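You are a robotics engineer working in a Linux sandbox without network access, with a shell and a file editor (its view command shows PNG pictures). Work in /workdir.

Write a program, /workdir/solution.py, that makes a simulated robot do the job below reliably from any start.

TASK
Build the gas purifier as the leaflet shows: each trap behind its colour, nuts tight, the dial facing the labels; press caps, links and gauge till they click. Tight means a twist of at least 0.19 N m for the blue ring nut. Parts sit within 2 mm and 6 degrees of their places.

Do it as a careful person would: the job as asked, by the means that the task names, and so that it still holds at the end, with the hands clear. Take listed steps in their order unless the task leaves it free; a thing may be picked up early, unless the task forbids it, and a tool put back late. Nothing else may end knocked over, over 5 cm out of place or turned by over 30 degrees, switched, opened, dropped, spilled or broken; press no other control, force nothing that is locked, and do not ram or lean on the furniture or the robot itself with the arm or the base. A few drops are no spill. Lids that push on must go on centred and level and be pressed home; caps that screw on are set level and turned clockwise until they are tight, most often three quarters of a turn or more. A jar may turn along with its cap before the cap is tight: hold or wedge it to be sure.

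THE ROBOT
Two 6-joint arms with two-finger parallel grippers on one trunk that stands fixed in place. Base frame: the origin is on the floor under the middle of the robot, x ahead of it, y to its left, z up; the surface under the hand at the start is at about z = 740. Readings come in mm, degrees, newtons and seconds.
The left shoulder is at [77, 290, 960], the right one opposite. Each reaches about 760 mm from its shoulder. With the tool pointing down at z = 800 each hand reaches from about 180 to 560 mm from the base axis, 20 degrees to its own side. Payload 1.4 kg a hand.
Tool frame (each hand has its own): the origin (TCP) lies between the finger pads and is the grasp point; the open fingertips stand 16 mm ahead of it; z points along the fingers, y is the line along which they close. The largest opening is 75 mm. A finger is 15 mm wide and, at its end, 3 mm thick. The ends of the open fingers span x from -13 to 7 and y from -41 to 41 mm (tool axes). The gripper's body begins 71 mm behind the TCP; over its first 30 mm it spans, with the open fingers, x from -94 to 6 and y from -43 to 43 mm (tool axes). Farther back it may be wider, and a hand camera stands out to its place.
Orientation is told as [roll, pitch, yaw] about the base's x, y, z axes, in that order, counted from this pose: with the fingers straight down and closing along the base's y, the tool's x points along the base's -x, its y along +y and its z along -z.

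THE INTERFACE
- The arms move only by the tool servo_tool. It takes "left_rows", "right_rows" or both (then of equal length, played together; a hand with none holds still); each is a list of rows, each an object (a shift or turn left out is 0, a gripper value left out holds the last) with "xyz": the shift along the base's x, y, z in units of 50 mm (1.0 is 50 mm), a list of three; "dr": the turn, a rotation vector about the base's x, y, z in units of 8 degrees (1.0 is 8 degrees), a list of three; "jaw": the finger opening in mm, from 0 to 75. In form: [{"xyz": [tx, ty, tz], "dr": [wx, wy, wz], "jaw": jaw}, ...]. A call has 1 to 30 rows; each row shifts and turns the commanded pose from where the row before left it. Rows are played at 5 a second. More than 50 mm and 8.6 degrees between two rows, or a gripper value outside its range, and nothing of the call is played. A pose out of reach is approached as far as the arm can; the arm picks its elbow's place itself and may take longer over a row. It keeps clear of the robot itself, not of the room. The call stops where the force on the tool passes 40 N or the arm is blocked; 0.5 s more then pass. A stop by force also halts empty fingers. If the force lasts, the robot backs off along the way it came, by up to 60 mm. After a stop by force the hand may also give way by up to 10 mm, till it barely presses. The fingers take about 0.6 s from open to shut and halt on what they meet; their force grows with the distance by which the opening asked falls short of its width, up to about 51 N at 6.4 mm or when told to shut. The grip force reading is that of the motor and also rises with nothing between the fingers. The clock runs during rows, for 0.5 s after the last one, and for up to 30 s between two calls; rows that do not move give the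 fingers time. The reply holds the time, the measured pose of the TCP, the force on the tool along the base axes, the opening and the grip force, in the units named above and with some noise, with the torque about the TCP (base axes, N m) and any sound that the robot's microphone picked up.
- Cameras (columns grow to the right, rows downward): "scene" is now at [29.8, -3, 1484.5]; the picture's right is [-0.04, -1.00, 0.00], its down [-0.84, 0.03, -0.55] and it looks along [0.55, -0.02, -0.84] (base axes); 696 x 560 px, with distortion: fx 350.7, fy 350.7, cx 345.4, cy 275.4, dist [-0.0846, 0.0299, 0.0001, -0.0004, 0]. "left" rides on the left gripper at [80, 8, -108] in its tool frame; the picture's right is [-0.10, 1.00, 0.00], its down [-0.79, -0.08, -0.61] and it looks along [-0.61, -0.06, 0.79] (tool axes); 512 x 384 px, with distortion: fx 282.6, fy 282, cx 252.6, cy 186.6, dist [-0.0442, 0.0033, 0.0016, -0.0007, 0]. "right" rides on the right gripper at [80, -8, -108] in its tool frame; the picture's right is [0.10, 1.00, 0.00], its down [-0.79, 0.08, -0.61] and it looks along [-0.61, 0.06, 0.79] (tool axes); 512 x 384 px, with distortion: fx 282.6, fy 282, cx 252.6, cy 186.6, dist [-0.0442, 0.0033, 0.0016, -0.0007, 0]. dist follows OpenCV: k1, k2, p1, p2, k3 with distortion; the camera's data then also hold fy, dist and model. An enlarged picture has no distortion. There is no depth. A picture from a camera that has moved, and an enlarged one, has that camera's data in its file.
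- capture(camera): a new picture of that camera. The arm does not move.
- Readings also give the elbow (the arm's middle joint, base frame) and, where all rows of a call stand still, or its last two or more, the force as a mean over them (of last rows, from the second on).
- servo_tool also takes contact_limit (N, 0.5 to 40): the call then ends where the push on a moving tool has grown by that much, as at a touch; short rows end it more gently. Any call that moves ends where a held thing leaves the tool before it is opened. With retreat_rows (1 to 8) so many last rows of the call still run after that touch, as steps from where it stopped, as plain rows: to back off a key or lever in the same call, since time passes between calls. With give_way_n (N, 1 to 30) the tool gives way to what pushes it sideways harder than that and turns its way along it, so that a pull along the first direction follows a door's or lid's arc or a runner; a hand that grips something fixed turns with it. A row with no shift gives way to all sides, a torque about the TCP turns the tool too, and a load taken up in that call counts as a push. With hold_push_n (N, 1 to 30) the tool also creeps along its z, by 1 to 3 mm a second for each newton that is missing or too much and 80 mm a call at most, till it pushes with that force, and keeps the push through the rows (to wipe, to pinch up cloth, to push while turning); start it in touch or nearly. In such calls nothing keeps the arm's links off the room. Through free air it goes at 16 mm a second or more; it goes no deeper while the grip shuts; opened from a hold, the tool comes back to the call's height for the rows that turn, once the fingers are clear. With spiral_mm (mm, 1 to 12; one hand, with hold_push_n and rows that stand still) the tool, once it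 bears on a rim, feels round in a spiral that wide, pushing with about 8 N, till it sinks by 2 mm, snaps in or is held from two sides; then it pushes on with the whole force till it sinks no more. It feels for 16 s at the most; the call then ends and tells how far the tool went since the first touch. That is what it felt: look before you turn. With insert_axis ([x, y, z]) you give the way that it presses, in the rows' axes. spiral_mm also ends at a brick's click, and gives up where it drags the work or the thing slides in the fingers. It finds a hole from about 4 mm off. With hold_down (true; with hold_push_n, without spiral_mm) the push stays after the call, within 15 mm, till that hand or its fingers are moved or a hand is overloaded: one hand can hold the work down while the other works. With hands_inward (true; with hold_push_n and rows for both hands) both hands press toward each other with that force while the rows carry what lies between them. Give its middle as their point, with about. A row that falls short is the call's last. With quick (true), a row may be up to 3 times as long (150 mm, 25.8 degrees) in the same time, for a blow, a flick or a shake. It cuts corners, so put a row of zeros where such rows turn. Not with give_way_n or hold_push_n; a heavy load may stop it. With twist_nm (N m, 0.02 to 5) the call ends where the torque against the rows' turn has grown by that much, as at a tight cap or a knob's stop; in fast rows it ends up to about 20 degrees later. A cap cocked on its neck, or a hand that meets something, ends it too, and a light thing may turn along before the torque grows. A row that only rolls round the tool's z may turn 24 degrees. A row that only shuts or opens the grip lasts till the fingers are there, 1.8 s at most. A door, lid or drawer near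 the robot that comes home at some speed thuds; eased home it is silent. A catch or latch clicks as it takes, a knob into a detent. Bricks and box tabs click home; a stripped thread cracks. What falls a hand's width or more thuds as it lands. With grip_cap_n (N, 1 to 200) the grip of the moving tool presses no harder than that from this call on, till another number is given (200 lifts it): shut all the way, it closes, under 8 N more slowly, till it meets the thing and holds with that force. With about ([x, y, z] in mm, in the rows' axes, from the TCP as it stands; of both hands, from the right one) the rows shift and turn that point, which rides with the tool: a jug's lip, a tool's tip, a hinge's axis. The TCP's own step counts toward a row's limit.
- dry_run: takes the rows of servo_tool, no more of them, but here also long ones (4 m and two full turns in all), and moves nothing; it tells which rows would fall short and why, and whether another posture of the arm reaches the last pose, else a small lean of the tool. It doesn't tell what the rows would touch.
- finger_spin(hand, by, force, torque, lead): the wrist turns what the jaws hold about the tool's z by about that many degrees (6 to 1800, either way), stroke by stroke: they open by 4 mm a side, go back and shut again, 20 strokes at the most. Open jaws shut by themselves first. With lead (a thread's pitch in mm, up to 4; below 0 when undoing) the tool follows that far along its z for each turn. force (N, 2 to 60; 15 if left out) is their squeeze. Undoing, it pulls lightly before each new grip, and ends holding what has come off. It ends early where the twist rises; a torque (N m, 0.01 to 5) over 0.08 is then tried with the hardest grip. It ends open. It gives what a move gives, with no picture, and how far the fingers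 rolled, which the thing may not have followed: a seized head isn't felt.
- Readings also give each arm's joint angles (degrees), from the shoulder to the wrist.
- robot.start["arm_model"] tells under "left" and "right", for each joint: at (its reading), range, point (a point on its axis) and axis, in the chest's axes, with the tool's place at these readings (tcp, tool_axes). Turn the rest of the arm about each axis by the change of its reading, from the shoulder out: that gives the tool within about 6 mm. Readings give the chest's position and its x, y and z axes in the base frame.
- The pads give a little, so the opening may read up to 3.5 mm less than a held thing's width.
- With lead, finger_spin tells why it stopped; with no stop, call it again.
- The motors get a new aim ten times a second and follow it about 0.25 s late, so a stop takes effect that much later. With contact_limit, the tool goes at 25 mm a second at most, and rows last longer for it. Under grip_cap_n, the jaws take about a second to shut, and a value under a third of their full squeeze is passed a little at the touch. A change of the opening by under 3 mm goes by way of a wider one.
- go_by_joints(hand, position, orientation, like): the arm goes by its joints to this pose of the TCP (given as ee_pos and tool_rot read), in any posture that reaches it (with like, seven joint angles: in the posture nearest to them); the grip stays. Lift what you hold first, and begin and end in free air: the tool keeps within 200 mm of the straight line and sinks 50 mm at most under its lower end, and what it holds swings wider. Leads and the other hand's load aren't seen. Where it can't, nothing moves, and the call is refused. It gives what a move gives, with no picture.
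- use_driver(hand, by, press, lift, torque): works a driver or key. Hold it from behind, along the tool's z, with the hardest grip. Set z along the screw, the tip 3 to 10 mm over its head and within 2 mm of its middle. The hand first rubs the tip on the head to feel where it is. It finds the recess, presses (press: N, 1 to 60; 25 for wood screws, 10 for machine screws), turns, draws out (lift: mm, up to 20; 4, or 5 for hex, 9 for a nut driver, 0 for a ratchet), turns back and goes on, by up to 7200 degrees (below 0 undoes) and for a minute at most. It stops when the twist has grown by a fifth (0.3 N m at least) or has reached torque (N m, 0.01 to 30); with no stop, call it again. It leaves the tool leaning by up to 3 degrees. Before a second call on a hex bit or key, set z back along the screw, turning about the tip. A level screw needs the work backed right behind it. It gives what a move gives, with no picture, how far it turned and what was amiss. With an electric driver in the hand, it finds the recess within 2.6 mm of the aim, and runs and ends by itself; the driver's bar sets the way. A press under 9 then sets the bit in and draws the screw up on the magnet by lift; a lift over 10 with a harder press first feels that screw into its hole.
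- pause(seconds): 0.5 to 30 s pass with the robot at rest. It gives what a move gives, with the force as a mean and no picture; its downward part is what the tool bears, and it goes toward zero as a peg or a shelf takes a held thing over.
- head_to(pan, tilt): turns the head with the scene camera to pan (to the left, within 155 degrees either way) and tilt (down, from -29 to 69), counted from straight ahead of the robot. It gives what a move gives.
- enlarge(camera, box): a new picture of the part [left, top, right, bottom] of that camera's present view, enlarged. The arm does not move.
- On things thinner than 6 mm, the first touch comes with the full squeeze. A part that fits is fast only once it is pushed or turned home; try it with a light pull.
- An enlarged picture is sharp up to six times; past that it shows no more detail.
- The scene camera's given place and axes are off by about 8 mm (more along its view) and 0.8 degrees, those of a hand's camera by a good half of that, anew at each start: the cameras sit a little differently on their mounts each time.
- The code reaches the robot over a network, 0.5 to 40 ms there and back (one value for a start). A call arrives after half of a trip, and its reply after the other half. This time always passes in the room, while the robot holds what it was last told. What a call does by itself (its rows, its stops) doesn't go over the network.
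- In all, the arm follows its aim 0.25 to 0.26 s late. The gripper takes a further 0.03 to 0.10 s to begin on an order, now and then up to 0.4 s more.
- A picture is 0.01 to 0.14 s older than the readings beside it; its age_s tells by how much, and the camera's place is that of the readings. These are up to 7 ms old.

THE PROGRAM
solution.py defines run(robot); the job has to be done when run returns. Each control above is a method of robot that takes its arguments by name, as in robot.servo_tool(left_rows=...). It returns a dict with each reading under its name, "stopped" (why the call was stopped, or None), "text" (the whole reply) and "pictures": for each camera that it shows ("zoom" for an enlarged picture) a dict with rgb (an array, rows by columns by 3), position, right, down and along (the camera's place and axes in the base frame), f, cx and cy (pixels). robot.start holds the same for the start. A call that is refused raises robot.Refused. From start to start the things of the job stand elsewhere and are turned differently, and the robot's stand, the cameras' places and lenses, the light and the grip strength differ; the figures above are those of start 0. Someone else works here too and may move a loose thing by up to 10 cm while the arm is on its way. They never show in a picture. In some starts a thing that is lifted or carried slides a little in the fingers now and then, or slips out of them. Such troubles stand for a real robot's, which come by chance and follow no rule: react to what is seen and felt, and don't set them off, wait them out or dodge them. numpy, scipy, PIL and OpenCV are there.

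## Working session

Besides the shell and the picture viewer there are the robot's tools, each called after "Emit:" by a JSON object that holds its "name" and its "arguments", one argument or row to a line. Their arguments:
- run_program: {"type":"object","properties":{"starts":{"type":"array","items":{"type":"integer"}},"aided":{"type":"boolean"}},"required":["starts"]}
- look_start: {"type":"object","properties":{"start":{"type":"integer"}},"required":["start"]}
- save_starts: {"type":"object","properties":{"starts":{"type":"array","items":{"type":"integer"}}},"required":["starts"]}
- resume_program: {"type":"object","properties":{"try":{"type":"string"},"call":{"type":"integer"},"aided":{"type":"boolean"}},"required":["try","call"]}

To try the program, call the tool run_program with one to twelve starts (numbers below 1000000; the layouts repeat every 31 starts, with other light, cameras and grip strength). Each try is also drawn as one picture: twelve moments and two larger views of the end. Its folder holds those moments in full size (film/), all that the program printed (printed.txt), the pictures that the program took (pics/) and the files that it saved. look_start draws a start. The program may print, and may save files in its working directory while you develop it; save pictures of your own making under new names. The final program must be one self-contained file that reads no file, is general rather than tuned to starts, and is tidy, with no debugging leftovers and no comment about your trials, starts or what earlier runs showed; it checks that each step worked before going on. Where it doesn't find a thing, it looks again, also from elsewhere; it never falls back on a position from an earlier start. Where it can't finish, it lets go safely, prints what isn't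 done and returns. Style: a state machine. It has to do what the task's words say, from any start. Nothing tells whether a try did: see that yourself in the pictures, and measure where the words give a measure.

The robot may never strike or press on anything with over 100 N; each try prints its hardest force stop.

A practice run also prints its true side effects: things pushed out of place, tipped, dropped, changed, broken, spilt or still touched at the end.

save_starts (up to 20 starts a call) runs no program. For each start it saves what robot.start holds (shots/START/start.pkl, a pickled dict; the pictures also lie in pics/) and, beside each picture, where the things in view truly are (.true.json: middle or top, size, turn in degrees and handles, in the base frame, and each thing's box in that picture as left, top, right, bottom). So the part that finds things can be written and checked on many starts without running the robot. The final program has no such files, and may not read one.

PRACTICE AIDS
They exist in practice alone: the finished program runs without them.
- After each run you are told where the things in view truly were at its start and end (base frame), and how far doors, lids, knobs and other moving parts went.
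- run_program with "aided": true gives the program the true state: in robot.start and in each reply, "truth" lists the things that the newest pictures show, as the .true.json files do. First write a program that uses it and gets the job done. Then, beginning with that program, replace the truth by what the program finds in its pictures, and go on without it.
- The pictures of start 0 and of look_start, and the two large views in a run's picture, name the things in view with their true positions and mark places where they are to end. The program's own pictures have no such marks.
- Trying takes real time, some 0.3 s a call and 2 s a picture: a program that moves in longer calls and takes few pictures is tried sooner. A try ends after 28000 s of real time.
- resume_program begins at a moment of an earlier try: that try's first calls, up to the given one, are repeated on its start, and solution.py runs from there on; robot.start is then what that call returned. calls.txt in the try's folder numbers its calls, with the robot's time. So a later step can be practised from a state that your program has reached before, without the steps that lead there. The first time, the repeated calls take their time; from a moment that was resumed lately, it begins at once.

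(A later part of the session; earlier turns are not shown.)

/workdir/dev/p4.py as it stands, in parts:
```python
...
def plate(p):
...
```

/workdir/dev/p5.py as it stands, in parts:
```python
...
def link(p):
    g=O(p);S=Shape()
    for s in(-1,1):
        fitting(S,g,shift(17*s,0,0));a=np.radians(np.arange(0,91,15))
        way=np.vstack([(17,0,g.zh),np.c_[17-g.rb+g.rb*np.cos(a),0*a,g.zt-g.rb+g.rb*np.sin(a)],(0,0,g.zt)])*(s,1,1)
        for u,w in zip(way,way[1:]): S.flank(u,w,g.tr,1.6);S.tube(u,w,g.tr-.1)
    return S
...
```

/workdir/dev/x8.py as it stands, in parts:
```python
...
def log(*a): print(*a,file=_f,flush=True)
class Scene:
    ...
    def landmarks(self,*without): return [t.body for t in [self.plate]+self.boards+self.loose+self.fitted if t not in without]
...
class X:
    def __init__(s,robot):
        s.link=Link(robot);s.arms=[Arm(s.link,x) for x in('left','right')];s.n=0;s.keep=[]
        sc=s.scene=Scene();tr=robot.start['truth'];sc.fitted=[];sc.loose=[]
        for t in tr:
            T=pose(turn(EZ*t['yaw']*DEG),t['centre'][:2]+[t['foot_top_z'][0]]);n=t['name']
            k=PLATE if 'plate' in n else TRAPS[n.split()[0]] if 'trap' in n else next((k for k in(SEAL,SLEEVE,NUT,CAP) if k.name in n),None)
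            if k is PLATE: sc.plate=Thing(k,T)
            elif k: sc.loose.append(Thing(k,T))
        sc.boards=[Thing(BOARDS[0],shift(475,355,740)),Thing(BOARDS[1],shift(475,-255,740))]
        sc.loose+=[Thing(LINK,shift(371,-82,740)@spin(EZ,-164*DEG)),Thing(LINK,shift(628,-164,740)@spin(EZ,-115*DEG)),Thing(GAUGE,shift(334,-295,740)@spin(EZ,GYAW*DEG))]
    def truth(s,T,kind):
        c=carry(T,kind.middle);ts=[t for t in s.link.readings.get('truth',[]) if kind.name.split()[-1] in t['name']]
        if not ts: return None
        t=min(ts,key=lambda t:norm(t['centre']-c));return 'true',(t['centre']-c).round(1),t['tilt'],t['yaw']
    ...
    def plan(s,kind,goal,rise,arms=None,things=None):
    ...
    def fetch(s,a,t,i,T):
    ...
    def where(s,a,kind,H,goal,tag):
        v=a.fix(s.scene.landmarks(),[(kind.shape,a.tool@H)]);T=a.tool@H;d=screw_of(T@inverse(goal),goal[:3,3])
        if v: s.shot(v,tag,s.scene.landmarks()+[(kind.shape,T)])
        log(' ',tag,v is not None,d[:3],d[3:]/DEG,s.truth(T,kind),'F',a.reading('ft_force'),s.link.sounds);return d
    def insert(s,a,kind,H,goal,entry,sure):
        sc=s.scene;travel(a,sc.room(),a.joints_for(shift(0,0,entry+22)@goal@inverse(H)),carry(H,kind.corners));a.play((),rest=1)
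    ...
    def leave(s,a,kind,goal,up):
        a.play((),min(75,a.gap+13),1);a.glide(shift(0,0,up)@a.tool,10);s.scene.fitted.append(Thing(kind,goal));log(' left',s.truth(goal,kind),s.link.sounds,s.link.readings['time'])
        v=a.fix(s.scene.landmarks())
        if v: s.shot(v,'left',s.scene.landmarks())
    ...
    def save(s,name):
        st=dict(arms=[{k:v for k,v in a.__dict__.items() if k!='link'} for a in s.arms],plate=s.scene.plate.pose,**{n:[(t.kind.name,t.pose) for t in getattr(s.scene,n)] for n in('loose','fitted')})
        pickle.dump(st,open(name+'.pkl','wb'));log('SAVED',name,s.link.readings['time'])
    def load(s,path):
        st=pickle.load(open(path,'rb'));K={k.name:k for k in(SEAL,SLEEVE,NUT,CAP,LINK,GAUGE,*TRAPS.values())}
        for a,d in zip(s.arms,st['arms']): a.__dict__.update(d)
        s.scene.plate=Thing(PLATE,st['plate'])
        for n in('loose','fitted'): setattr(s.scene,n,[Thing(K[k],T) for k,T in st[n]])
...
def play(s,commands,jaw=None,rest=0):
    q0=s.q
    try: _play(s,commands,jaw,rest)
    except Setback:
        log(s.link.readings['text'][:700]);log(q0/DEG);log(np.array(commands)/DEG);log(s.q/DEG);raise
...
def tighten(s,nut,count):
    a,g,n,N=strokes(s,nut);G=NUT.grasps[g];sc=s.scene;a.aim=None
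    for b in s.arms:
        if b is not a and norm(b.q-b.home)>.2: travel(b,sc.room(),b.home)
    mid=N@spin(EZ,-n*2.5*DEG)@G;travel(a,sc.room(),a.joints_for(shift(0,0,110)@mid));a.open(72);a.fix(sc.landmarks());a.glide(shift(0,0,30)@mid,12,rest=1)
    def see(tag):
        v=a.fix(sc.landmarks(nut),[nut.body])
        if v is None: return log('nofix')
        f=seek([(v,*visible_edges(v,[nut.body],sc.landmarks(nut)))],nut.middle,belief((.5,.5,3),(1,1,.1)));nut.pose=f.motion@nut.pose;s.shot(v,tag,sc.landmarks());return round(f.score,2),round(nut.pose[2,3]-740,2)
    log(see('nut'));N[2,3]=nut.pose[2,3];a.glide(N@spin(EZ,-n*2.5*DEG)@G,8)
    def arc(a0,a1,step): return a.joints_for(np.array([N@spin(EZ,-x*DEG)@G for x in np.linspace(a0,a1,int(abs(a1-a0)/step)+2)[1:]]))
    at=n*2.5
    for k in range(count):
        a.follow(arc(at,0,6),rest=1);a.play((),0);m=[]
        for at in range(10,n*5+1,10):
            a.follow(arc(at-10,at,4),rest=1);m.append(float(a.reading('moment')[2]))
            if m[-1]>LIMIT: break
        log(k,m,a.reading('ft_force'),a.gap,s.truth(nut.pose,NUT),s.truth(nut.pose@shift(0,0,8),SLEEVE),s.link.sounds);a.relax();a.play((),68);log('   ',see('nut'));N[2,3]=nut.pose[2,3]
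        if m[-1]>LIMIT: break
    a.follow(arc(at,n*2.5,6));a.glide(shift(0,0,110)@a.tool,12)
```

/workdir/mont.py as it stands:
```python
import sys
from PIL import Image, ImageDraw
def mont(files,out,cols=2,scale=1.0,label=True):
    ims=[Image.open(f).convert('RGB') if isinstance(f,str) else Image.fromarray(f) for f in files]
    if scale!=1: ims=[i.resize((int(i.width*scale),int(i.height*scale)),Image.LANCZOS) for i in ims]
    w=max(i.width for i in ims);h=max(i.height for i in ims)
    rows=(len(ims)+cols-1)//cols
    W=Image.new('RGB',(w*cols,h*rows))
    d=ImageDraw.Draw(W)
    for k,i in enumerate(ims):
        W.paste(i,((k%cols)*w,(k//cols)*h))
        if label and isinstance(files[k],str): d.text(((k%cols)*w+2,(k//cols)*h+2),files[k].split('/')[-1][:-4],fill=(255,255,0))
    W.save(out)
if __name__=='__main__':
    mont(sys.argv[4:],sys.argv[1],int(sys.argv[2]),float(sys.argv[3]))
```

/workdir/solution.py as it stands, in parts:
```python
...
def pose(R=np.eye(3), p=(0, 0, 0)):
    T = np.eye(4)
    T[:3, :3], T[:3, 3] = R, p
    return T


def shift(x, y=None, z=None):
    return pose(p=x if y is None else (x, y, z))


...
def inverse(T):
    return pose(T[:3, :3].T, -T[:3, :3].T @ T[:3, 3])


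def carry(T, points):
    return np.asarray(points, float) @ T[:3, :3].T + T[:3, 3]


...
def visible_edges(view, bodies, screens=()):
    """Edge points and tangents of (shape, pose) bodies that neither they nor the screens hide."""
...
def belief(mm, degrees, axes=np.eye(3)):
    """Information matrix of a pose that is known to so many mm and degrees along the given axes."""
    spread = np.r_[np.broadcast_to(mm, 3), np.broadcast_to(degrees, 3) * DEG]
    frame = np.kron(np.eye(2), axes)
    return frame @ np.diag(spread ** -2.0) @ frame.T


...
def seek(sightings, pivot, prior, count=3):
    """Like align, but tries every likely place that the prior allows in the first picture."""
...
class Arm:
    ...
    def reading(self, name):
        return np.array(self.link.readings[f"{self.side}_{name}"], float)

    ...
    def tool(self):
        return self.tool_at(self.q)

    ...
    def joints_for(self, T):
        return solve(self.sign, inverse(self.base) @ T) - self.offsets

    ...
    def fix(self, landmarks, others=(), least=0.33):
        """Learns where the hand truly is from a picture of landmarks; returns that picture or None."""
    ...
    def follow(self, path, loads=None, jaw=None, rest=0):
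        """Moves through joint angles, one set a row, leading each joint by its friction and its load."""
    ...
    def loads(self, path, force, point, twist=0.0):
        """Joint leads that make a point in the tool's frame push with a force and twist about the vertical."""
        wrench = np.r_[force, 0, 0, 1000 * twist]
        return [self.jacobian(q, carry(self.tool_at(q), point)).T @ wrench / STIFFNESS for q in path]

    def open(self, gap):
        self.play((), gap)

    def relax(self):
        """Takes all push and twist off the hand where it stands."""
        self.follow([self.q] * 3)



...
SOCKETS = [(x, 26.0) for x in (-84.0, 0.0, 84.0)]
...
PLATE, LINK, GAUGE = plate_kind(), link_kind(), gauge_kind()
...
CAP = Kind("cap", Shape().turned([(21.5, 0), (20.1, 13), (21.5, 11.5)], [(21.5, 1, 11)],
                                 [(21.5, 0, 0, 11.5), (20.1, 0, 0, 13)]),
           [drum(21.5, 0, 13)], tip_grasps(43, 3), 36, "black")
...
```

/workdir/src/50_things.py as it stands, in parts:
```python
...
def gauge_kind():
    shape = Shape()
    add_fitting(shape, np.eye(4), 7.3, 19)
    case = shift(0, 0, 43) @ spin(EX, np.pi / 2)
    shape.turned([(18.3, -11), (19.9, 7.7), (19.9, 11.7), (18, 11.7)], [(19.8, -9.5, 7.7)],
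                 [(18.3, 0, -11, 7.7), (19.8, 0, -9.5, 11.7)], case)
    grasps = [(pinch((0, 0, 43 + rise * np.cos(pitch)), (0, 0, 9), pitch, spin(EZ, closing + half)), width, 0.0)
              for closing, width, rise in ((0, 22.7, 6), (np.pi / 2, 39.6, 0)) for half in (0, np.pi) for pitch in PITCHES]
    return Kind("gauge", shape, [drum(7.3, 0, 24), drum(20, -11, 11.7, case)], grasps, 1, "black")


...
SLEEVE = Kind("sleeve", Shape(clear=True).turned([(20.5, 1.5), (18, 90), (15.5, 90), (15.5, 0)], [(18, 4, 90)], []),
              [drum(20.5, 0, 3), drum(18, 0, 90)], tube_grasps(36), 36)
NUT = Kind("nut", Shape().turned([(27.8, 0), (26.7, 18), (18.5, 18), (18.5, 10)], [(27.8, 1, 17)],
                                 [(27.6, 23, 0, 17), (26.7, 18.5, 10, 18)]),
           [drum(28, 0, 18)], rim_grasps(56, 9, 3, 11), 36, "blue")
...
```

```bash
cd /workdir; ./L | cut -c1-190
```

```text
nut plan 1.335392475780125 right [407. -179. 748.] 8 1.9090959104164224e-06
 fix True
 part 0.68 [-0.73 -0.47 2.32]
 miss [-0.11 0.89 -0.32]
 gap 55.0
 in hand 0.55 171 [-0.04 0.26 1.27] [0.06 -0.28 0.]
 hover True [-1.93 0.53 107.45] [0.24 0.02 0.55] (([-0.1, 1.3, -2.4]), 1, -16.0) F [0.2 0.3 0.2] []
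 peck True [-1.84 0.84 90.21] [-0.03 0.03 0.46] (([-0.2, 2., -2.2]), 1, -16.0) F [0.3 0. 0.1] []
 peck True [1.12 -0.62 86.35] [0.18 0.09 0.16] (([0.8, -1.6, -1.4]), 0, -10.0) F [-0.1 1.6 6.7] []
 peck True [0.93 -0.22 86.31] [0.08 0.13 0.13] (([1., -1., -1.3]), 0, -10.0) F [0.5 1.8 5.9] []
 peck True [1.27 0.15 86.35] [-0.06 0.05 0.12] (([0.7, -1.4, -1.3]), 0, -10.0) F [-0.7 2. 6.8] []
 peck True [0.06 0.81 86.47] [-0.08 -0.11 0.2] (([0.9, -1., -1.5]), 0, -10.0) F [0.3 1.8 6.5] []
 peck True [-0.19 0.03 86.51] [-0.05 0. 0.06] (([1.2, -1.2, -1.5]), 0, -10.0) F [-0.5 1.4 6.7] []
 peck True [0.42 1.06 86.44] [-0.16 -0.05 -0.] (([1.6, -1.3, -1.4]), 0, -10.0) F [0.3 1.5 7.3] []
 down True [0.18 1.58 20.72] [0.07 0.55 0.09] (([0.7, -1.8, -0.7]), 2, -10.0) F [0. 1. 0.2] []
 left (([-0., 0.8, 3.]), 0, -10.0) [] 337.1
strokes left -28.0 70
(0.6, (39.6))
0 [0.05, 0.05, 0.04, 0.08, 0.0, 0.04, 0.05] [1. -0.3 0.2] 54.2 (([-0.2, 0.1, -7.6]), 0, -79.0) (([-0.5, 0.8, -9.6]), 0, 170.0) []
 (0.6, (40.5))
1 [0.07, 0.06, 0.01, 0.05, 0.05, 0.08, 0.07] [0.7 0. -0.3] 54.1 (([-0.2, 0.4, -9.5]), 0, -147.0) (([-0.6, 1.4, -10.5]), 0, 170.0) []
 (0.61, (40.5))
2 [0.02, 0.02, 0.06, 0.05, 0.06, 0.05, 0.04] [-0.3 -1.6 0.2] 54.2 (([-0.2, 0.5, -9.5]), 0, 146.0) (([-0.8, 0.6, -10.5]), 0, 170.0) []
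 (0.62, (40.05))
3 [0.09, 0.09, 0.03, 0.04, 0.09, 0.08, 0.06] [-0.1 -2.1 1.] 54.2 (([-0.2, 0.5, -9.]), 0, 79.0) (([-1., 0.7, -10.]), 0, 170.0) []
 (0.63, (39.86))
4 [0.07, 0.08, 0.05, 0.06, 0.03, 0.06, 0.06] [-0.5 -1.3 0.8] 53.8 (([-0.2, 0.4, -8.9]), 0, 12.0) (([-1., 0.8, -9.8]), 0, 170.0) []
 (0.6, (40.03))
5 [0.06, 0.08, 0.02, -0.02, 0.04, 0.02, 0.03] [-0.8 -1.8 0.3] 54.0 (([-0.2, 0.5, -10.]), 0, -57.0) (([-1.1, 0.9, -10.]), 0, 170.0) []
 (0.63, (39.32))
6 [0.1, 0.07, 0.08, 0.09, 0.02, 0.06, 0.05] [0.6 -0.6 0.2] 54.0 (([-0.2, 0.5, -9.3]), 0, -123.0) (([-1.1, 1., -9.3]), 0, 170.0) []
 (0.61, (39.0))
7 [0.06, 0.06, 0.07, 0.06, 0.08, 0.08, 0.06] [0.5 -0.3 -0.4] 54.4 (([-0.1, 0.4, -9.]), 0, 168.0) (([-1., 0.9, -9.]), 0, 170.0) []
 (0.62, (38.9))
8 [0.03, 0.07, 0.04, 0.04, 0.04, 0.03, 0.03] [-0.2 -0.2 0.2] 53.9 (([-0.2, 0.5, -9.9]), 0, 100.0) (([-1.1, 1., -8.9]), 0, 170.0) []
 (0.63, (38.61))
9 [0.05, 0.08, 0.06, 0.05, 0.05, 0.04, 0.09] [-1.3 -0.1 0.8] 53.8 (([-0.1, 0.4, -9.6]), 0, 33.0) (([-1.1, 1.1, -8.6]), 0, 170.0) []
 (0.64, (38.37))
10 [0.06, 0.05, 0.09, 0.08, 0.08, 0.02, 0.05] [-0.4 -1.4 -0.3] 53.9 (([-0.1, 0.4, -9.4]), 0, -35.0) (([-1., 1.1, -8.4]), 0, 170.0) []
 (0.64, (38.17))
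11 [0.08, 0.04, 0.06, 0.03, 0.14, 0.08, 0.04] [-0.6 -1. 1.3] 53.9 (([-0.2, 0.4, -9.2]), 0, -103.0) (([-1.1, 1., -8.2]), 0, 170.0) []
 (0.61, (38.05))
12 [0.06, 0.02, 0.09, 0.04, 0.06, 0.06, 0.08] [-1. 0.4 0.3] 54.1 (([-0.1, 0.5, -10.]), 0, -170.0) (([-1., 1.1, -8.]), 0, 170.0) []
 (0.64, (37.63))
13 [0.04, 0.02, 0.09, 0.07, 0.05, 0.06, 0.03] [-0.6 -0.3 0.5] 53.9 (([-0.1, 0.4, -9.6]), 0, 123.0) (([-1., 1.1, -7.6]), 0, 170.0) []
 (0.63, (37.22))
nut plan 1.7506472654742216 right [407. -255. 748.] 10 16.000000000000107
 fix True
 part 0.74 [-1.18 -0.97 1.95]
 miss [-2.1 -0. -1.43]
 gap 55.3
 in hand 0.66 167 [-0.76 0.23 1.27] [-0.14 -0.73 -0.]
 hover True [0.15 2.26 109.29] [0.75 -0.6 0.4] (([0.1, 0.8, -1.3]), 0, -86.0) F [0.6 0.7 -0.8] []
 peck True [-2.38 0.85 90.23] [-0.01 0.39 -0.07] (([0.5, 1.1, -0.2]), 1, -86.0) F [-0.5 1.1 -0.3] []
 peck True [1.25 -1.64 78.38] [-0.28 0.29 -0.13] (([-0.1, 0.5, -0.4]), 1, -86.0) F [-0.5 0.6 -0.5] []
 down True [1.03 -0.73 20.97] [-0.1 0.11 0.26] (([0.1, -0.3, 0.]), 1, -86.0) F [-0.2 0.3 -0.8] []
 left (([0.2, -0.1, 3.]), 0, -86.0) [] 612.4
strokes left 49.0 30
(0.63, (33.28))
0 [0.06, 0.05, 0.05] [-0.2 -0.5 -0.2] 54.7 (([0.2, -0.3, -1.3]), 0, -115.0) (([0.1, -0.5, -3.3]), 0, -77.0) []
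 (0.74, (32.41))
1 [-0.02, 0.01, 0.04] [-1.1 -0.4 1.1] 55.2 (([0.2, -0.3, -0.4]), 0, -144.0) (([0.2, 1.4, -2.4]), 0, -77.0) []
 (0.77, (32.35))
2 [0.06, 0.06, 0.09] [-1. -0.9 0.4] 55.2 (([0.1, -0.3, -0.3]), 0, -174.0) (([0.2, 1.4, -2.3]), 0, -77.0) []
 (0.76, (32.16))
3 [0.05, 0.02, 0.06] [-0.2 -0.1 -0.3] 54.6 (([0.1, -0.3, -0.2]), 0, 157.0) (([0.2, 1.4, -2.1]), 0, -77.0) []
 (0.75, (32.24))
4 [0.01, 0.06, 0.03] [-0.2 -1.2 0.3] 55.1 (([0.1, -0.4, -1.2]), 0, 128.0) (([-0.1, 1., -2.2]), 0, -77.0) []
 (0.76, (32.07))
5 [0.06, 0.09, 0.04] [-1.6 0.4 0.5] 54.9 (([0.1, -0.5, -1.1]), 0, 98.0) (([0., 1., -2.]), 0, -77.0) []
 (0.77, (31.92))
6 [0.05, 0.08, 0.06] [-1.4 -0.5 0.7] 54.4 (([0., -0.5, -0.9]), 0, 69.0) (([-0., 1.1, -1.9]), 0, -77.0) []
 (0.78, (31.86))
7 [-0.02, 0.02, 0.02] [0.6 -1. 0.3] 55.0 (([0., -0.5, -0.9]), 0, 40.0) (([-0.1, 1., -1.8]), 0, -77.0) []
 (0.78, (31.78))
8 [0.05, 0.05, 0.1] [-1.3 -0.8 0.5] 55.4 (([-0., -0.6, -0.8]), 0, 10.0) (([-0.1, 0.9, -1.7]), 0, -77.0) []
 (0.77, (31.66))
9 [0.07, 0.06, 0.05] [-0.9 -0.1 0.1] 54.4 (([0., -0.6, -0.7]), 0, -20.0) (([-0.1, 0.9, -1.6]), 0, -77.0) []
 (0.75, (31.38))
10 [0.06, 0.02, 0.02] [0.7 -1.4 0.2] 54.7 (([0., -0.5, -0.4]), 0, -48.0) (([-0.1, 1.2, -1.3]), 0, -77.0) []
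 (0.74, (31.51))
11 [0.06, 0.04, 0.07] [0.4 -0.1 0.1] 55.2 (([0., -0.5, -0.5]), 0, -78.0) (([-0.2, 0.8, -1.5]), 0, -77.0) []
 (0.76, (31.26))
12 [0.05, 0.06, 0.08] [-0.5 -2. 0.6] 54.9 (([0.1, -0.4, -1.3]), 0, -107.0) (([0., 1.2, -1.2]), 0, -77.0) []
 (0.74, (31.16))
13 [0.05, 0.0, -0.02] [-0.8 -1.3 0.1] 54.5 (([0.1, -0.4, -1.2]), 0, -137.0) (([0., 2.1, -1.1]), 0, -77.0) []
 (0.76, (31.07))
SAVED nuts 763.6
```

```bash
cd /workdir; d=runs/024_start9; python3 mont.py pics/a.png 2 0.75 $d/v005*.jpg $d/v020*.jpg $d/v028*.jpg $d/v040*.jpg
```

```text
(no output)
```

View /workdir/pics/a.png

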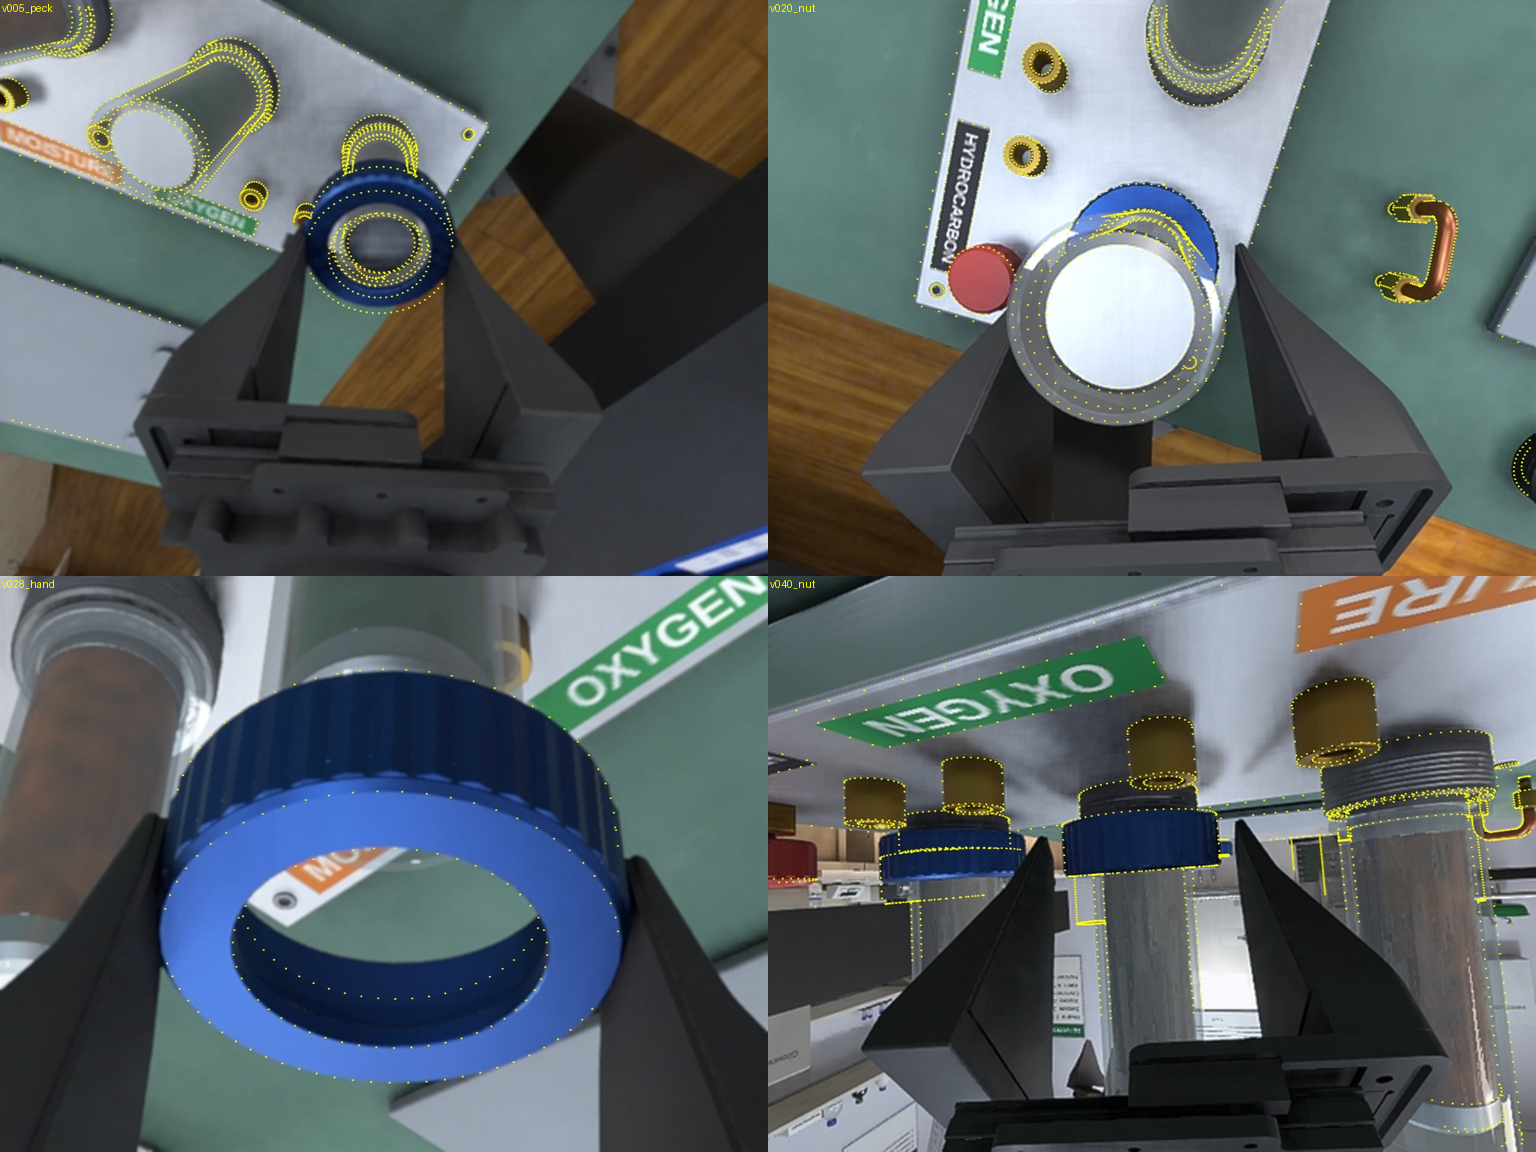

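```bash
cd /workdir; tail -1 runs/024_start9/calls.txt; python3 - <<'EOF'
p='src/50_things.py';s=open(p).read()
s=s.replace("(18.5, 18), (18.5, 10)]","(18.5, 18), (18.5, 14), (27.6, 16.3)]").replace("(27.6, 23, 0, 17), (26.7, 18.5, 10, 18)","(27.6, 23, 0, 16.3), (26.7, 18.5, 14, 18)").replace("shift(0, 0, 43)","shift(0, 0, 42)").replace("(0, 0, 43 +","(0, 0, 42 +")
open(p,'w').write(s)
p='dev/x8.py';s=open(p).read()
s=s.replace("""v=a.fix(s.scene.landmarks(),[(kind.shape,a.tool@H)]);T=""","""v=a.fix(s.scene.landmarks(),[(kind.shape,a.tool@H)])
        if v:
            f=seek([(v,*visible_edges(v,[(kind.shape,a.tool@H)],s.scene.landmarks()))],carry(a.tool,(0,0,8)),belief((1.5,.3,1.5),(1,1.5,.3),a.tool[:3,:3]));H[:]=inverse(a.tool)@f.motion@a.tool@H
        T=""")
s=s.replace("belief((.5,.5,3),(1,1,.1))","belief((.3,.3,.7),(.3,.3,.1))")
s=s.replace("a.play((),68);log('   ',see('nut'));N[2,3]=nut.pose[2,3]","a.play((),68)")
s=s.replace("log(k,m,a.reading('ft_force'),a.gap,s.truth(nut.pose,NUT),s.truth(nut.pose@shift(0,0,8),SLEEVE),s.link.sounds)","log(k,m,s.truth(nut.pose,NUT)[1:],s.link.sounds)")
s=s.replace("    a.follow(arc(at,n*2.5,6));a.glide","    a.follow(arc(at,n*2.5,6),rest=1);log(see('nut'));a.glide")
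s=s.replace("for at in range(10,n*5+1,10):\n            a.follow(arc(at-10,at,4),rest=1)","for at in range(5,n*5+1,5):\n            a.follow(arc(at-5,at,6),rest=0)")
s=s.replace("shift(334,-295,740)","shift(337,-293,740)")
open(p,'w').write(s)
EOF
cat > dev/e8.py <<'EOF'
GYAW=-168;LIMIT=.35
def body(robot):
    global LIMIT
    s=X(robot);s.load('/workdir/runs/024_start9/nuts.pkl')
    for t in s.scene.fitted:
        if t.kind is SLEEVE: t.pose[2,3]=778
    a,b=s.scene.fitted[-2:];a.pose[2,3]=768;b.pose[2,3]=771;s.scene.loose[-1].pose[:2,3]=337,-293
    tighten(s,a,8);tighten(s,b,40)
    s.save('nuts');LIMIT=2;tighten(s,a,1)
EOF
cat src/[1-5]*.py dev/x8.py dev/e8.py > solution.py
```

```text
584 763.6 s servo_tool
```

Emit:
{"name": "resume_program", "arguments": {
  "try": "024_start9",
  "call": 584,
  "aided": true
}}

```text
start 9: the program ran to its end; ended at 1056 s after 285 calls; force stops 0; side effects: none; picture: runs/025_start9/film.png
truly, at the start (base frame, mm): purifier plate middle [413.0, 55.0, 763.0], turned -176.0 degrees; seal disc middle [403.0, 431.0, 757.0], turned -90.0 degrees; orange moisture trap middle [483.0, 279.0, 793.0], turned -90.0 degrees; clear guard sleeve middle [352.0, 511.0, 785.0], turned -5.0 degrees; seal disc middle [403.0, 355.0, 757.0], turned -90.0 degrees; green oxygen trap middle [464.0, 456.0, 793.0], turned -141.0 degrees; clear guard sleeve middle [609.0, 157.0, 785.0], turned 85.0 degrees; seal disc middle [403.0, 279.0, 757.0], turned -90.0 degrees; black hydrocarbon trap middle [483.0, 355.0, 793.0], turned -90.0 degrees; clear guard sleeve middle [318.0, 221.0, 785.0], turned -161.0 degrees; blue ring nut middle [407.0, -179.0, 757.0], turned -90.0 degrees; sleeve cap middle [645.0, -274.0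, 747.0], turned 135.0 degrees; blue ring nut middle [407.0, -255.0, 757.0], turned -90.0 degrees; sleeve cap middle [299.0, -208.0, 747.0], turned -115.0 degrees; blue ring nut middle [407.0, -331.0, 757.0], turned -90.0 degrees; sleeve cap middle [530.0, -404.0, 747.0], turned -38.0 degrees
truly, at the end (base frame, mm): purifier plate middle [413.0, 55.0, 763.0], turned -177.0 degrees; seal disc middle [331.0, 24.0, 770.0], turned -68.0 degrees; orange moisture trap middle [498.0, 34.0, 818.0], turned -126.0 degrees; clear guard sleeve middle [414.0, 29.0, 823.0], turned -79.0 degrees; green oxygen trap middle [414.0, 29.0, 818.0], turned 165.0 degrees; clear guard sleeve middle [498.0, 34.0, 823.0], turned 65.0 degrees; black hydrocarbon trap middle [331.0, 24.0, 818.0], turned -177.0 degrees; clear guard sleeve middle [330.0, 23.0, 823.0], turned -102.0 degrees; sleeve cap middle [645.0, -274.0, 747.0], turned 135.0 degrees; blue ring nut middle [415.0, 29.0, 777.0], turned -77.0 degrees; sleeve cap middle [299.0, -208.0, 747.0], turned -115.0 degrees; blue ring nut middle [407.0, -331.0, 757.0], turned -90.0 degrees; sleeve cap middle [530.0, -404.0, 747.0], turned -38.0 degrees; copper link middle [371.0, -82.0, 760.0], turned -164.0 degrees; copper link middle [628.0, -164.0, 760.0], turned -115.0 degrees; pressure gauge middle [337.0, -293.0, 771.0], turned -168.0 degrees
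```

```bash
cd /workdir; ./L | sed 's/0\.0/.0/g;s/,//g' | cut -c1-190
```

```text
strokes left -28.0 70
(0.21 (28.06))
0 [0.55] (([83.5 6.3 1.9]) 0 -129.0) []
(0.22 (28.08))
strokes right 49.0 30
(0.48 (31.98))
0 [.03 .08 .06 .06 .04 .06] (([0.2 0.7 -2.]) 0 -158.0) []
1 [.03 .09 .08 .05 .0 .05] (([0.2 0.7 -2.]) 0 173.0) []
2 [.08 .06 .06 .04 .06 .07] (([0.2 0.7 -2.]) 0 143.0) []
3 [.08 .05 .06 .03 .06 .08] (([0.2 -0.3 -2.]) 0 114.0) []
4 [.07 0.1 .05 .06 .02 .03] (([0.2 -0.3 -2.]) 0 86.0) []
5 [.07 .07 .04 .02 .09 .09] (([0.2 -0.3 -2.]) 0 56.0) []
6 [.05 0.1 .06 .06 .03 .08] (([0.2 -0.3 -3.]) 0 26.0) []
7 [.03 .03 .02 .02 0.11 .06] (([0.2 -0.3 -3.]) 0 -2.0) []
8 [.06 .04 .05 .09 .04 .09] (([0.2 -0.3 -3.]) 0 -32.0) []
9 [.07 .08 .06 .06 .05 .04] (([0.2 -0.3 -3.]) 0 -61.0) []
10 [.04 .09 .08 0.1 .07 .06] (([0.2 -0.3 -3.]) 0 -9.0) []
11 [.06 .08 .06 .07 .04 .05] (([0.2 -0.3 -3.]) 0 -119.0) []
12 [.07 .07 .06 .03 .06 .04] (([0.2 -0.3 -3.]) 0 -149.0) []
13 [.06 .09 0.1 .07 .01 .06] (([0.2 -0.3 -3.]) 0 -178.0) []
14 [.08 .02 .08 .08 .06 .03] (([0.2 -0.3 -4.]) 0 152.0) []
15 [.03 .04 .05 .01 .06 .06] (([0.2 -0.3 -4.]) 0 123.0) []
16 [.07 .07 .06 .05 .05 .04] (([0.2 -0.3 -4.]) 0 93.0) []
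17 [.07 .03 .05 .08 .05 .04] (([0.2 -0.3 -4.]) 0 63.0) []
18 [.02 .04 .05 .05 .06 .03] (([0.2 -0.3 -4.]) 0 34.0) []
19 [.04 .05 .03 .07 .06 .06] (([0.2 -0.3 -4.]) 0 3.0) []
20 [.04 .04 .04 .06 .05 .01] (([0.2 -0.3 -4.]) 0 -26.0) []
21 [.02 .04 .08 .06 .02 0.17] (([0.2 -0.3 -4.]) 0 -57.0) []
22 [0.22 0.28 0.35 0.37] (([0.2 -0.3 -4.]) 0 -76.0) []
(0.42 (29.45))
SAVED nuts 1018.5
strokes left -28.0 65
(0.22 (28.14))
0 [-.01 0.55 0.28 0.71 0.52 0.2 0.51 0.99 0.41 0.33 0.53 .02 .03] (([82.6 5.5 -0.1]) 0 -77.0) []
(0.23 (28.33))
```

```bash
cd /workdir; grep -n "1018.5 s" runs/025_start9/calls.txt; cat >> dev/x8.py <<'EOF'
def clicker(s,kind,xy,z,entry,sure):
    goal=s.scene.plate.pose@shift(*xy,z);a,t,i,T0,T1=s.plan(kind,goal,entry+22)
    goal=T1@inverse(kind.grasps[i]);a.aim=None
    H=s.fetch(a,t,i,T0);H,bias=s.insert(a,kind,H,goal,entry,sure)
    for F in (5,10,15,20,25,30,35):
        T=a.tool;q=a.joints_for(shift(0,0,-1)@T);s.link.sounds.clear();a.follow([q]*3,a.loads([q]*3,(0,0,-F),carry(H,(0,0,5))),rest=1)
        snd=[l for l in s.link.readings['text'].splitlines() if not l.startswith(('left_','right_','time','chest','head'))];s.where(a,kind,H,goal,f'press{F}')
        if snd: log(snd);break
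    a.relax();s.leave(a,kind,goal,45)
EOF
cat > dev/e8.py <<'EOF'
GYAW=-168;LIMIT=2
def body(robot):
    s=X(robot);s.load('/workdir/runs/025_start9/nuts.pkl')
    a,b=s.scene.fitted[-2:];a.pose[2,3]=768;b.pose[2,3]=768
    clicker(s,CAP,SOCKETS[1],118,10,3)
    clicker(s,LINK,(42,-30),23.5,9.5,3)
    clicker(s,LINK,(-42,-30),23.5,9.5,3)
    s.save('links');tighten(s,b,5)
EOF
cat src/[1-5]*.py dev/x8.py dev/e8.py > solution.py
```

```text
841:841 1018.5 s servo_tool
```

Emit:
{"name": "resume_program", "arguments": {
  "try": "025_start9",
  "call": 841,
  "aided": true
}}

```text
start 9: the program ran to its end; ended at 1019 s after 3 calls; force stops 0; side effects: none; picture: runs/026_start9/film.png
truly, at the start (base frame, mm): purifier plate middle [413.0, 55.0, 763.0], turned -176.0 degrees; seal disc middle [403.0, 431.0, 757.0], turned -90.0 degrees; orange moisture trap middle [483.0, 279.0, 793.0], turned -90.0 degrees; clear guard sleeve middle [352.0, 511.0, 785.0], turned -5.0 degrees; seal disc middle [403.0, 355.0, 757.0], turned -90.0 degrees; green oxygen trap middle [464.0, 456.0, 793.0], turned -141.0 degrees; clear guard sleeve middle [609.0, 157.0, 785.0], turned 85.0 degrees; seal disc middle [403.0, 279.0, 757.0], turned -90.0 degrees; black hydrocarbon trap middle [483.0, 355.0, 793.0], turned -90.0 degrees; clear guard sleeve middle [318.0, 221.0, 785.0], turned -161.0 degrees; blue ring nut middle [407.0, -179.0, 757.0], turned -90.0 degrees; sleeve cap middle [645.0, -274.0, 747.0], turned 135.0 degrees; blue ring nut middle [407.0, -255.0, 757.0], turned -90.0 degrees; sleeve cap middle [299.0, -208.0, 747.0], turned -115.0 degrees; blue ring nut middle [407.0, -331.0, 757.0], turned -90.0 degrees; sleeve cap middle [530.0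, -404.0, 747.0], turned -38.0 degrees
truly, at the end (base frame, mm): purifier plate middle [413.0, 55.0, 763.0], turned -176.0 degrees; orange moisture trap middle [499.0, 34.0, 818.0], turned -126.0 degrees; clear guard sleeve middle [415.0, 29.0, 823.0], turned -78.0 degrees; green oxygen trap middle [415.0, 29.0, 818.0], turned 165.0 degrees; clear guard sleeve middle [499.0, 34.0, 823.0], turned 66.0 degrees; black hydrocarbon trap middle [332.0, 24.0, 818.0], turned -178.0 degrees; clear guard sleeve middle [331.0, 24.0, 823.0], turned -89.0 degrees; blue ring nut middle [422.0, -189.0, 757.0], turned -87.0 degrees; blue ring nut middle [415.0, 29.0, 777.0], turned -76.0 degrees; sleeve cap middle [299.0, -208.0, 747.0], turned -115.0 degrees; blue ring nut middle [407.0, -331.0, 757.0], turned -90.0 degrees; sleeve cap middle [530.0, -404.0, 747.0], turned -38.0 degrees; copper link middle [371.0, -82.0, 760.0], turned -164.0 degrees; pressure gauge middle [337.0, -293.0, 771.0], turned -168.0 degrees; purifier fittings board middle [475.0, -255.0, 751.0], turned -90.0 degrees; purifier cartridge board middle [475.0, 355.0, 747.0], turned -90.0 degrees
```

```bash
cd /workdir; ./L | sed 's/0\.0/.0/g;s/,//g' | cut -c1-190
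```

```text
Traceback (most recent call last):
 File "solution.py" line 1104 in run
 try: body(robot)
 ~~~~^^^^^^^
 File "solution.py" line 1148 in body
 clicker(sCAPSOCKETS[1]118103)
 ~~~~~~~^^^^^^^^^^^^^^^^^^^^^^^^^^^
 File "solution.py" line 1136 in clicker
 goal=s.scene.plate.pose@shift(*xyz);atiT0T1=s.plan(kindgoalentry+22)
 ~~~~~~^^^^^^^^^^^^^^^^^^^^
 File "solution.py" line 1041 in plan
 log(kind.name'plan'best[0]best[1].sidebest[2].pose[:33]best[3]np.arccos(-best[4][22])/DEG);return best[1:]
 ~~~~^^^
IndexError: tuple index out of range
```

```bash
cd /workdir; cat > dev/e8.py <<'EOF'
GYAW=-168;LIMIT=2
def body(robot):
    s=X(robot);s.load('/workdir/runs/025_start9/nuts.pkl')
    a,b=s.scene.fitted[-2:];b.pose[2,3]=768;s.scene.fitted.remove(a)
    for t in s.scene.loose:
        if t.kind is SLEEVE: t.kind=CAP
    clicker(s,CAP,SOCKETS[1],118,10,3)
    clicker(s,LINK,(42,-30),23.5,9.5,3)
    clicker(s,LINK,(-42,-30),23.5,9.5,3)
    s.save('links');tighten(s,b,5)
EOF
cat src/[1-5]*.py dev/x8.py dev/e8.py > solution.py
```

```text
(no output)
```

Emit:
{"name": "resume_program", "arguments": {
  "try": "025_start9",
  "call": 841,
  "aided": true
}}

```text
start 9: the program ran to its end; ended at 1199 s after 155 calls; force stops 0; side effects: none; picture: runs/027_start9/film.png
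truly, at the start (base frame, mm): purifier plate middle [413.0, 55.0, 763.0], turned -176.0 degrees; seal disc middle [403.0, 431.0, 757.0], turned -90.0 degrees; orange moisture trap middle [483.0, 279.0, 793.0], turned -90.0 degrees; clear guard sleeve middle [352.0, 511.0, 785.0], turned -5.0 degrees; seal disc middle [403.0, 355.0, 757.0], turned -90.0 degrees; green oxygen trap middle [464.0, 456.0, 793.0], turned -141.0 degrees; clear guard sleeve middle [609.0, 157.0, 785.0], turned 85.0 degrees; seal disc middle [403.0, 279.0, 757.0], turned -90.0 degrees; black hydrocarbon trap middle [483.0, 355.0, 793.0], turned -90.0 degrees; clear guard sleeve middle [318.0, 221.0, 785.0], turned -161.0 degrees; blue ring nut middle [407.0, -179.0, 757.0], turned -90.0 degrees; sleeve cap middle [645.0, -274.0, 747.0], turned 135.0 degrees; blue ring nut middle [407.0, -255.0, 757.0], turned -90.0 degrees; sleeve cap middle [299.0, -208.0, 747.0], turned -115.0 degrees; blue ring nut middle [407.0, -331.0, 757.0], turned -90.0 degrees; sleeve cap middle [530.0, -404.0, 747.0], turned -38.0 degrees
truly, at the end (base frame, mm): purifier plate middle [413.0, 53.0, 763.0], turned -178.0 degrees; orange moisture trap middle [497.0, 30.0, 818.0], turned -127.0 degrees; clear guard sleeve middle [413.0, 27.0, 823.0], turned -81.0 degrees; green oxygen trap middle [413.0, 27.0, 818.0], turned 163.0 degrees; clear guard sleeve middle [498.0, 30.0, 823.0], turned 65.0 degrees; black hydrocarbon trap middle [330.0, 24.0, 818.0], turned -180.0 degrees; clear guard sleeve middle [330.0, 24.0, 823.0], turned -93.0 degrees; blue ring nut middle [422.0, -189.0, 757.0], turned -87.0 degrees; blue ring nut middle [414.0, 27.0, 776.0], turned -80.0 degrees; sleeve cap middle [299.0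, -208.0, 747.0], turned -115.0 degrees; blue ring nut middle [407.0, -331.0, 757.0], turned -90.0 degrees; sleeve cap middle [413.0, 27.0, 867.0], turned 7.0 degrees; copper link middle [370.0, 82.0, 783.0], turned -178.0 degrees; copper link middle [454.0, 85.0, 783.0], turned -178.0 degrees; pressure gauge middle [337.0, -293.0, 771.0], turned -168.0 degrees; purifier fittings board middle [475.0, -255.0, 751.0], turned -90.0 degrees
```

```bash
cd /workdir; ./L | sed 's/0\.0/.0/g;s/,//g' | cut -c1-190
```

```text
cap plan 0.48053033017720914 right [530. -404. 740.] 6 15.999999999999993
 fix True
 part 0.88 [0.22 0.19 -.04]
 miss [-0.46 0.17 1.75]
 gap 41.7
 in hand 0.79 107 [-0.75 0.39 .07] [0.4 -0.11 -.03]
 hover True [-0.16 1.07 30.46] [-0.4 -0.5 -0.11] (([-0.6 -1.2 1.]) 1 14.0) F [-2. -1. -0.3] []
 peck True [-1.42 0.41 11.81] [-0.13 .01 0.16] (([-0.4 -1.5 0.7]) 1 14.0) F [1.3 1.1 0.] []
 peck True [1.24 -0.46 8.86] [-.01 -0.25 0.16] (([-1. -1.6 1.6]) 1 14.0) F [1.1 1. 0.4] []
 peck True [1.53 -1.56 8.96] [0.18 -0.26 -.03] (([-0.3 -1.5 1.5]) 1 14.0) F [0.8 0.6 0.6] []
 peck True [0.52 -0.26 8.83] [0.25 -0.37 0.14] (([-0.3 -1.8 1.7]) 1 14.0) F [1.5 1.5 1.2] []
 peck True [-1.26 0.64 8.76] [0.11 -0.26 0.12] (([-0.5 -1.7 1.7]) 1 14.0) F [0.5 1.7 0.7] []
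 peck True [0.36 -0.65 8.81] [0.16 -.08 -.05] (([-0.2 -1.4 1.7]) 1 14.0) F [2.2 2.2 2.6] []
 peck True [0.44 -1.03 8.91] [0.18 -0.12 .09] (([-0.2 -1. 1.6]) 1 14.0) F [1.5 1.4 1.1] []
 press5 True [0.84 -.08 8.49] [0.7 -0.27 .09] (([-0.6 -0.9 1.]) 0 14.0) F [-0.5 -0.3 6.] []
["right joints allow a turn about the tool's z of: [12.0 -12.0]"]
 left (([0.2 -0.1 2.5]) 0 13.0) [] 1059.9
link plan 2.8616269469036464 left [371. -82. 740.] 43 21.090581178999095
 fix True
 part 0.72 [0.31 0.24 -0.73]
 miss [-0.8 -0.12 -0.43]
 gap 5.2
 in hand 0.66 127 [0.99 0.29 -2.] [1.05 -0.93 -0.78]
 hover True [-0.44 -0.79 32.45] [-1.4 -1.71 0.84] (([1. 0.3 0.3]) 1 -175.0) F [0.1 -0.9 0.2] []
 peck True [-0.61 1.16 11.94] [0.13 0.44 0.27] (([0.5 0.9 -0.2]) 2 -176.0) F [1. -0.3 -0.1] []
 peck True [0.11 -0.8 6.79] [.07 0.28 0.14] (([0.8 0.8 -0.1]) 2 -176.0) F [-0.4 0.4 0.7] []
 peck True [-0.17 -0.16 4.59] [-.08 0.3 -0.26] (([1.1 0.1 0.1]) 2 -177.0) F [0.2 0.5 -0.3] []
 press5 True [-0.16 .08 1.] [.02 .01 .01] (([1.1 -0.1 -0.3]) 1 -176.0) F [1.2 0.9 2.6] []
["left joints allow a turn about the tool's z of: [16.0 -8.0]"]
 left (([1. 0. -0.3]) 0 -176.0) [] 1093.4
link plan 8.492984490308137 right [628. -164. 740.] 57 46.920482858129056
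 fix True
 part 0.72 [-.02 0.35 .07]
 miss [-1.19 .03 0.55]
 gap 5.1
 in hand 0.51 122 [0.4 -.05 -0.88] [-0.2 -.07 -1.08]
 hover True [-2.3 3.87 31.9] [-0.86 -0.12 2.09] (([-1.5 -0. 0.8]) 2 -174.0) F [0.5 0.1 -0.5] []
 peck True [-.03 0.32 12.47] [-0.25 -0.2 .01] (([-1.7 -0.3 0.3]) 2 -177.0) F [-1. 0. -0.3] []
 peck True [1.33 0.72 7.62] [0.1 -.08 -.03] (([-1.1 -0.5 0.1]) 2 -177.0) F [-0.1 0.4 1.2] []
 peck True [1.44 0.23 4.88] [0.1 -0.4 .02] (([-0.1 -0.1 -0.2]) 2 -177.0) F [0.2 0.1 0.] []
 press5 True [1.9 0.21 -.06] [0.32 -.07 .03] (([-0.7 -1. 0.8]) 1 -177.0) F [-2.5 -0.9 5.9] []
["right joints allow a turn about the tool's z of: [8.0 -16.0]" 'heard: snap']
 left (([1.2 0.1 -0.3]) 0 -177.0) [] 1127.5
SAVED links 1127.5
strokes right 54.0 40
(0.42 (29.09))
0 [1.34 1.11 1.05 0.79 0.69 1.34 1.1 0.78] (([0.3 -0.2 -2.1]) 0 -79.0) []
1 [1.24 1.15 0.77 0.61 0.66 1.21 1.07 0.78] (([0.3 -0.2 -2.1]) 0 -79.0) []
2 [1.24 1.05 0.86 0.32 0.97 1.29 1.14 0.82] (([0.3 -0.2 -2.1]) 0 -79.0) []
3 [1.25 1.13 1.14 0.43 0.69 1.11 0.96 0.73] (([0.3 -0.2 -2.1]) 0 -79.0) []
4 [1.17 1.17 0.86 0.76 0.72 1.19 1.0 0.76] (([-0.7 -2.2 -2.1]) 0 -8.0) []
(0.58 (29.48))
```

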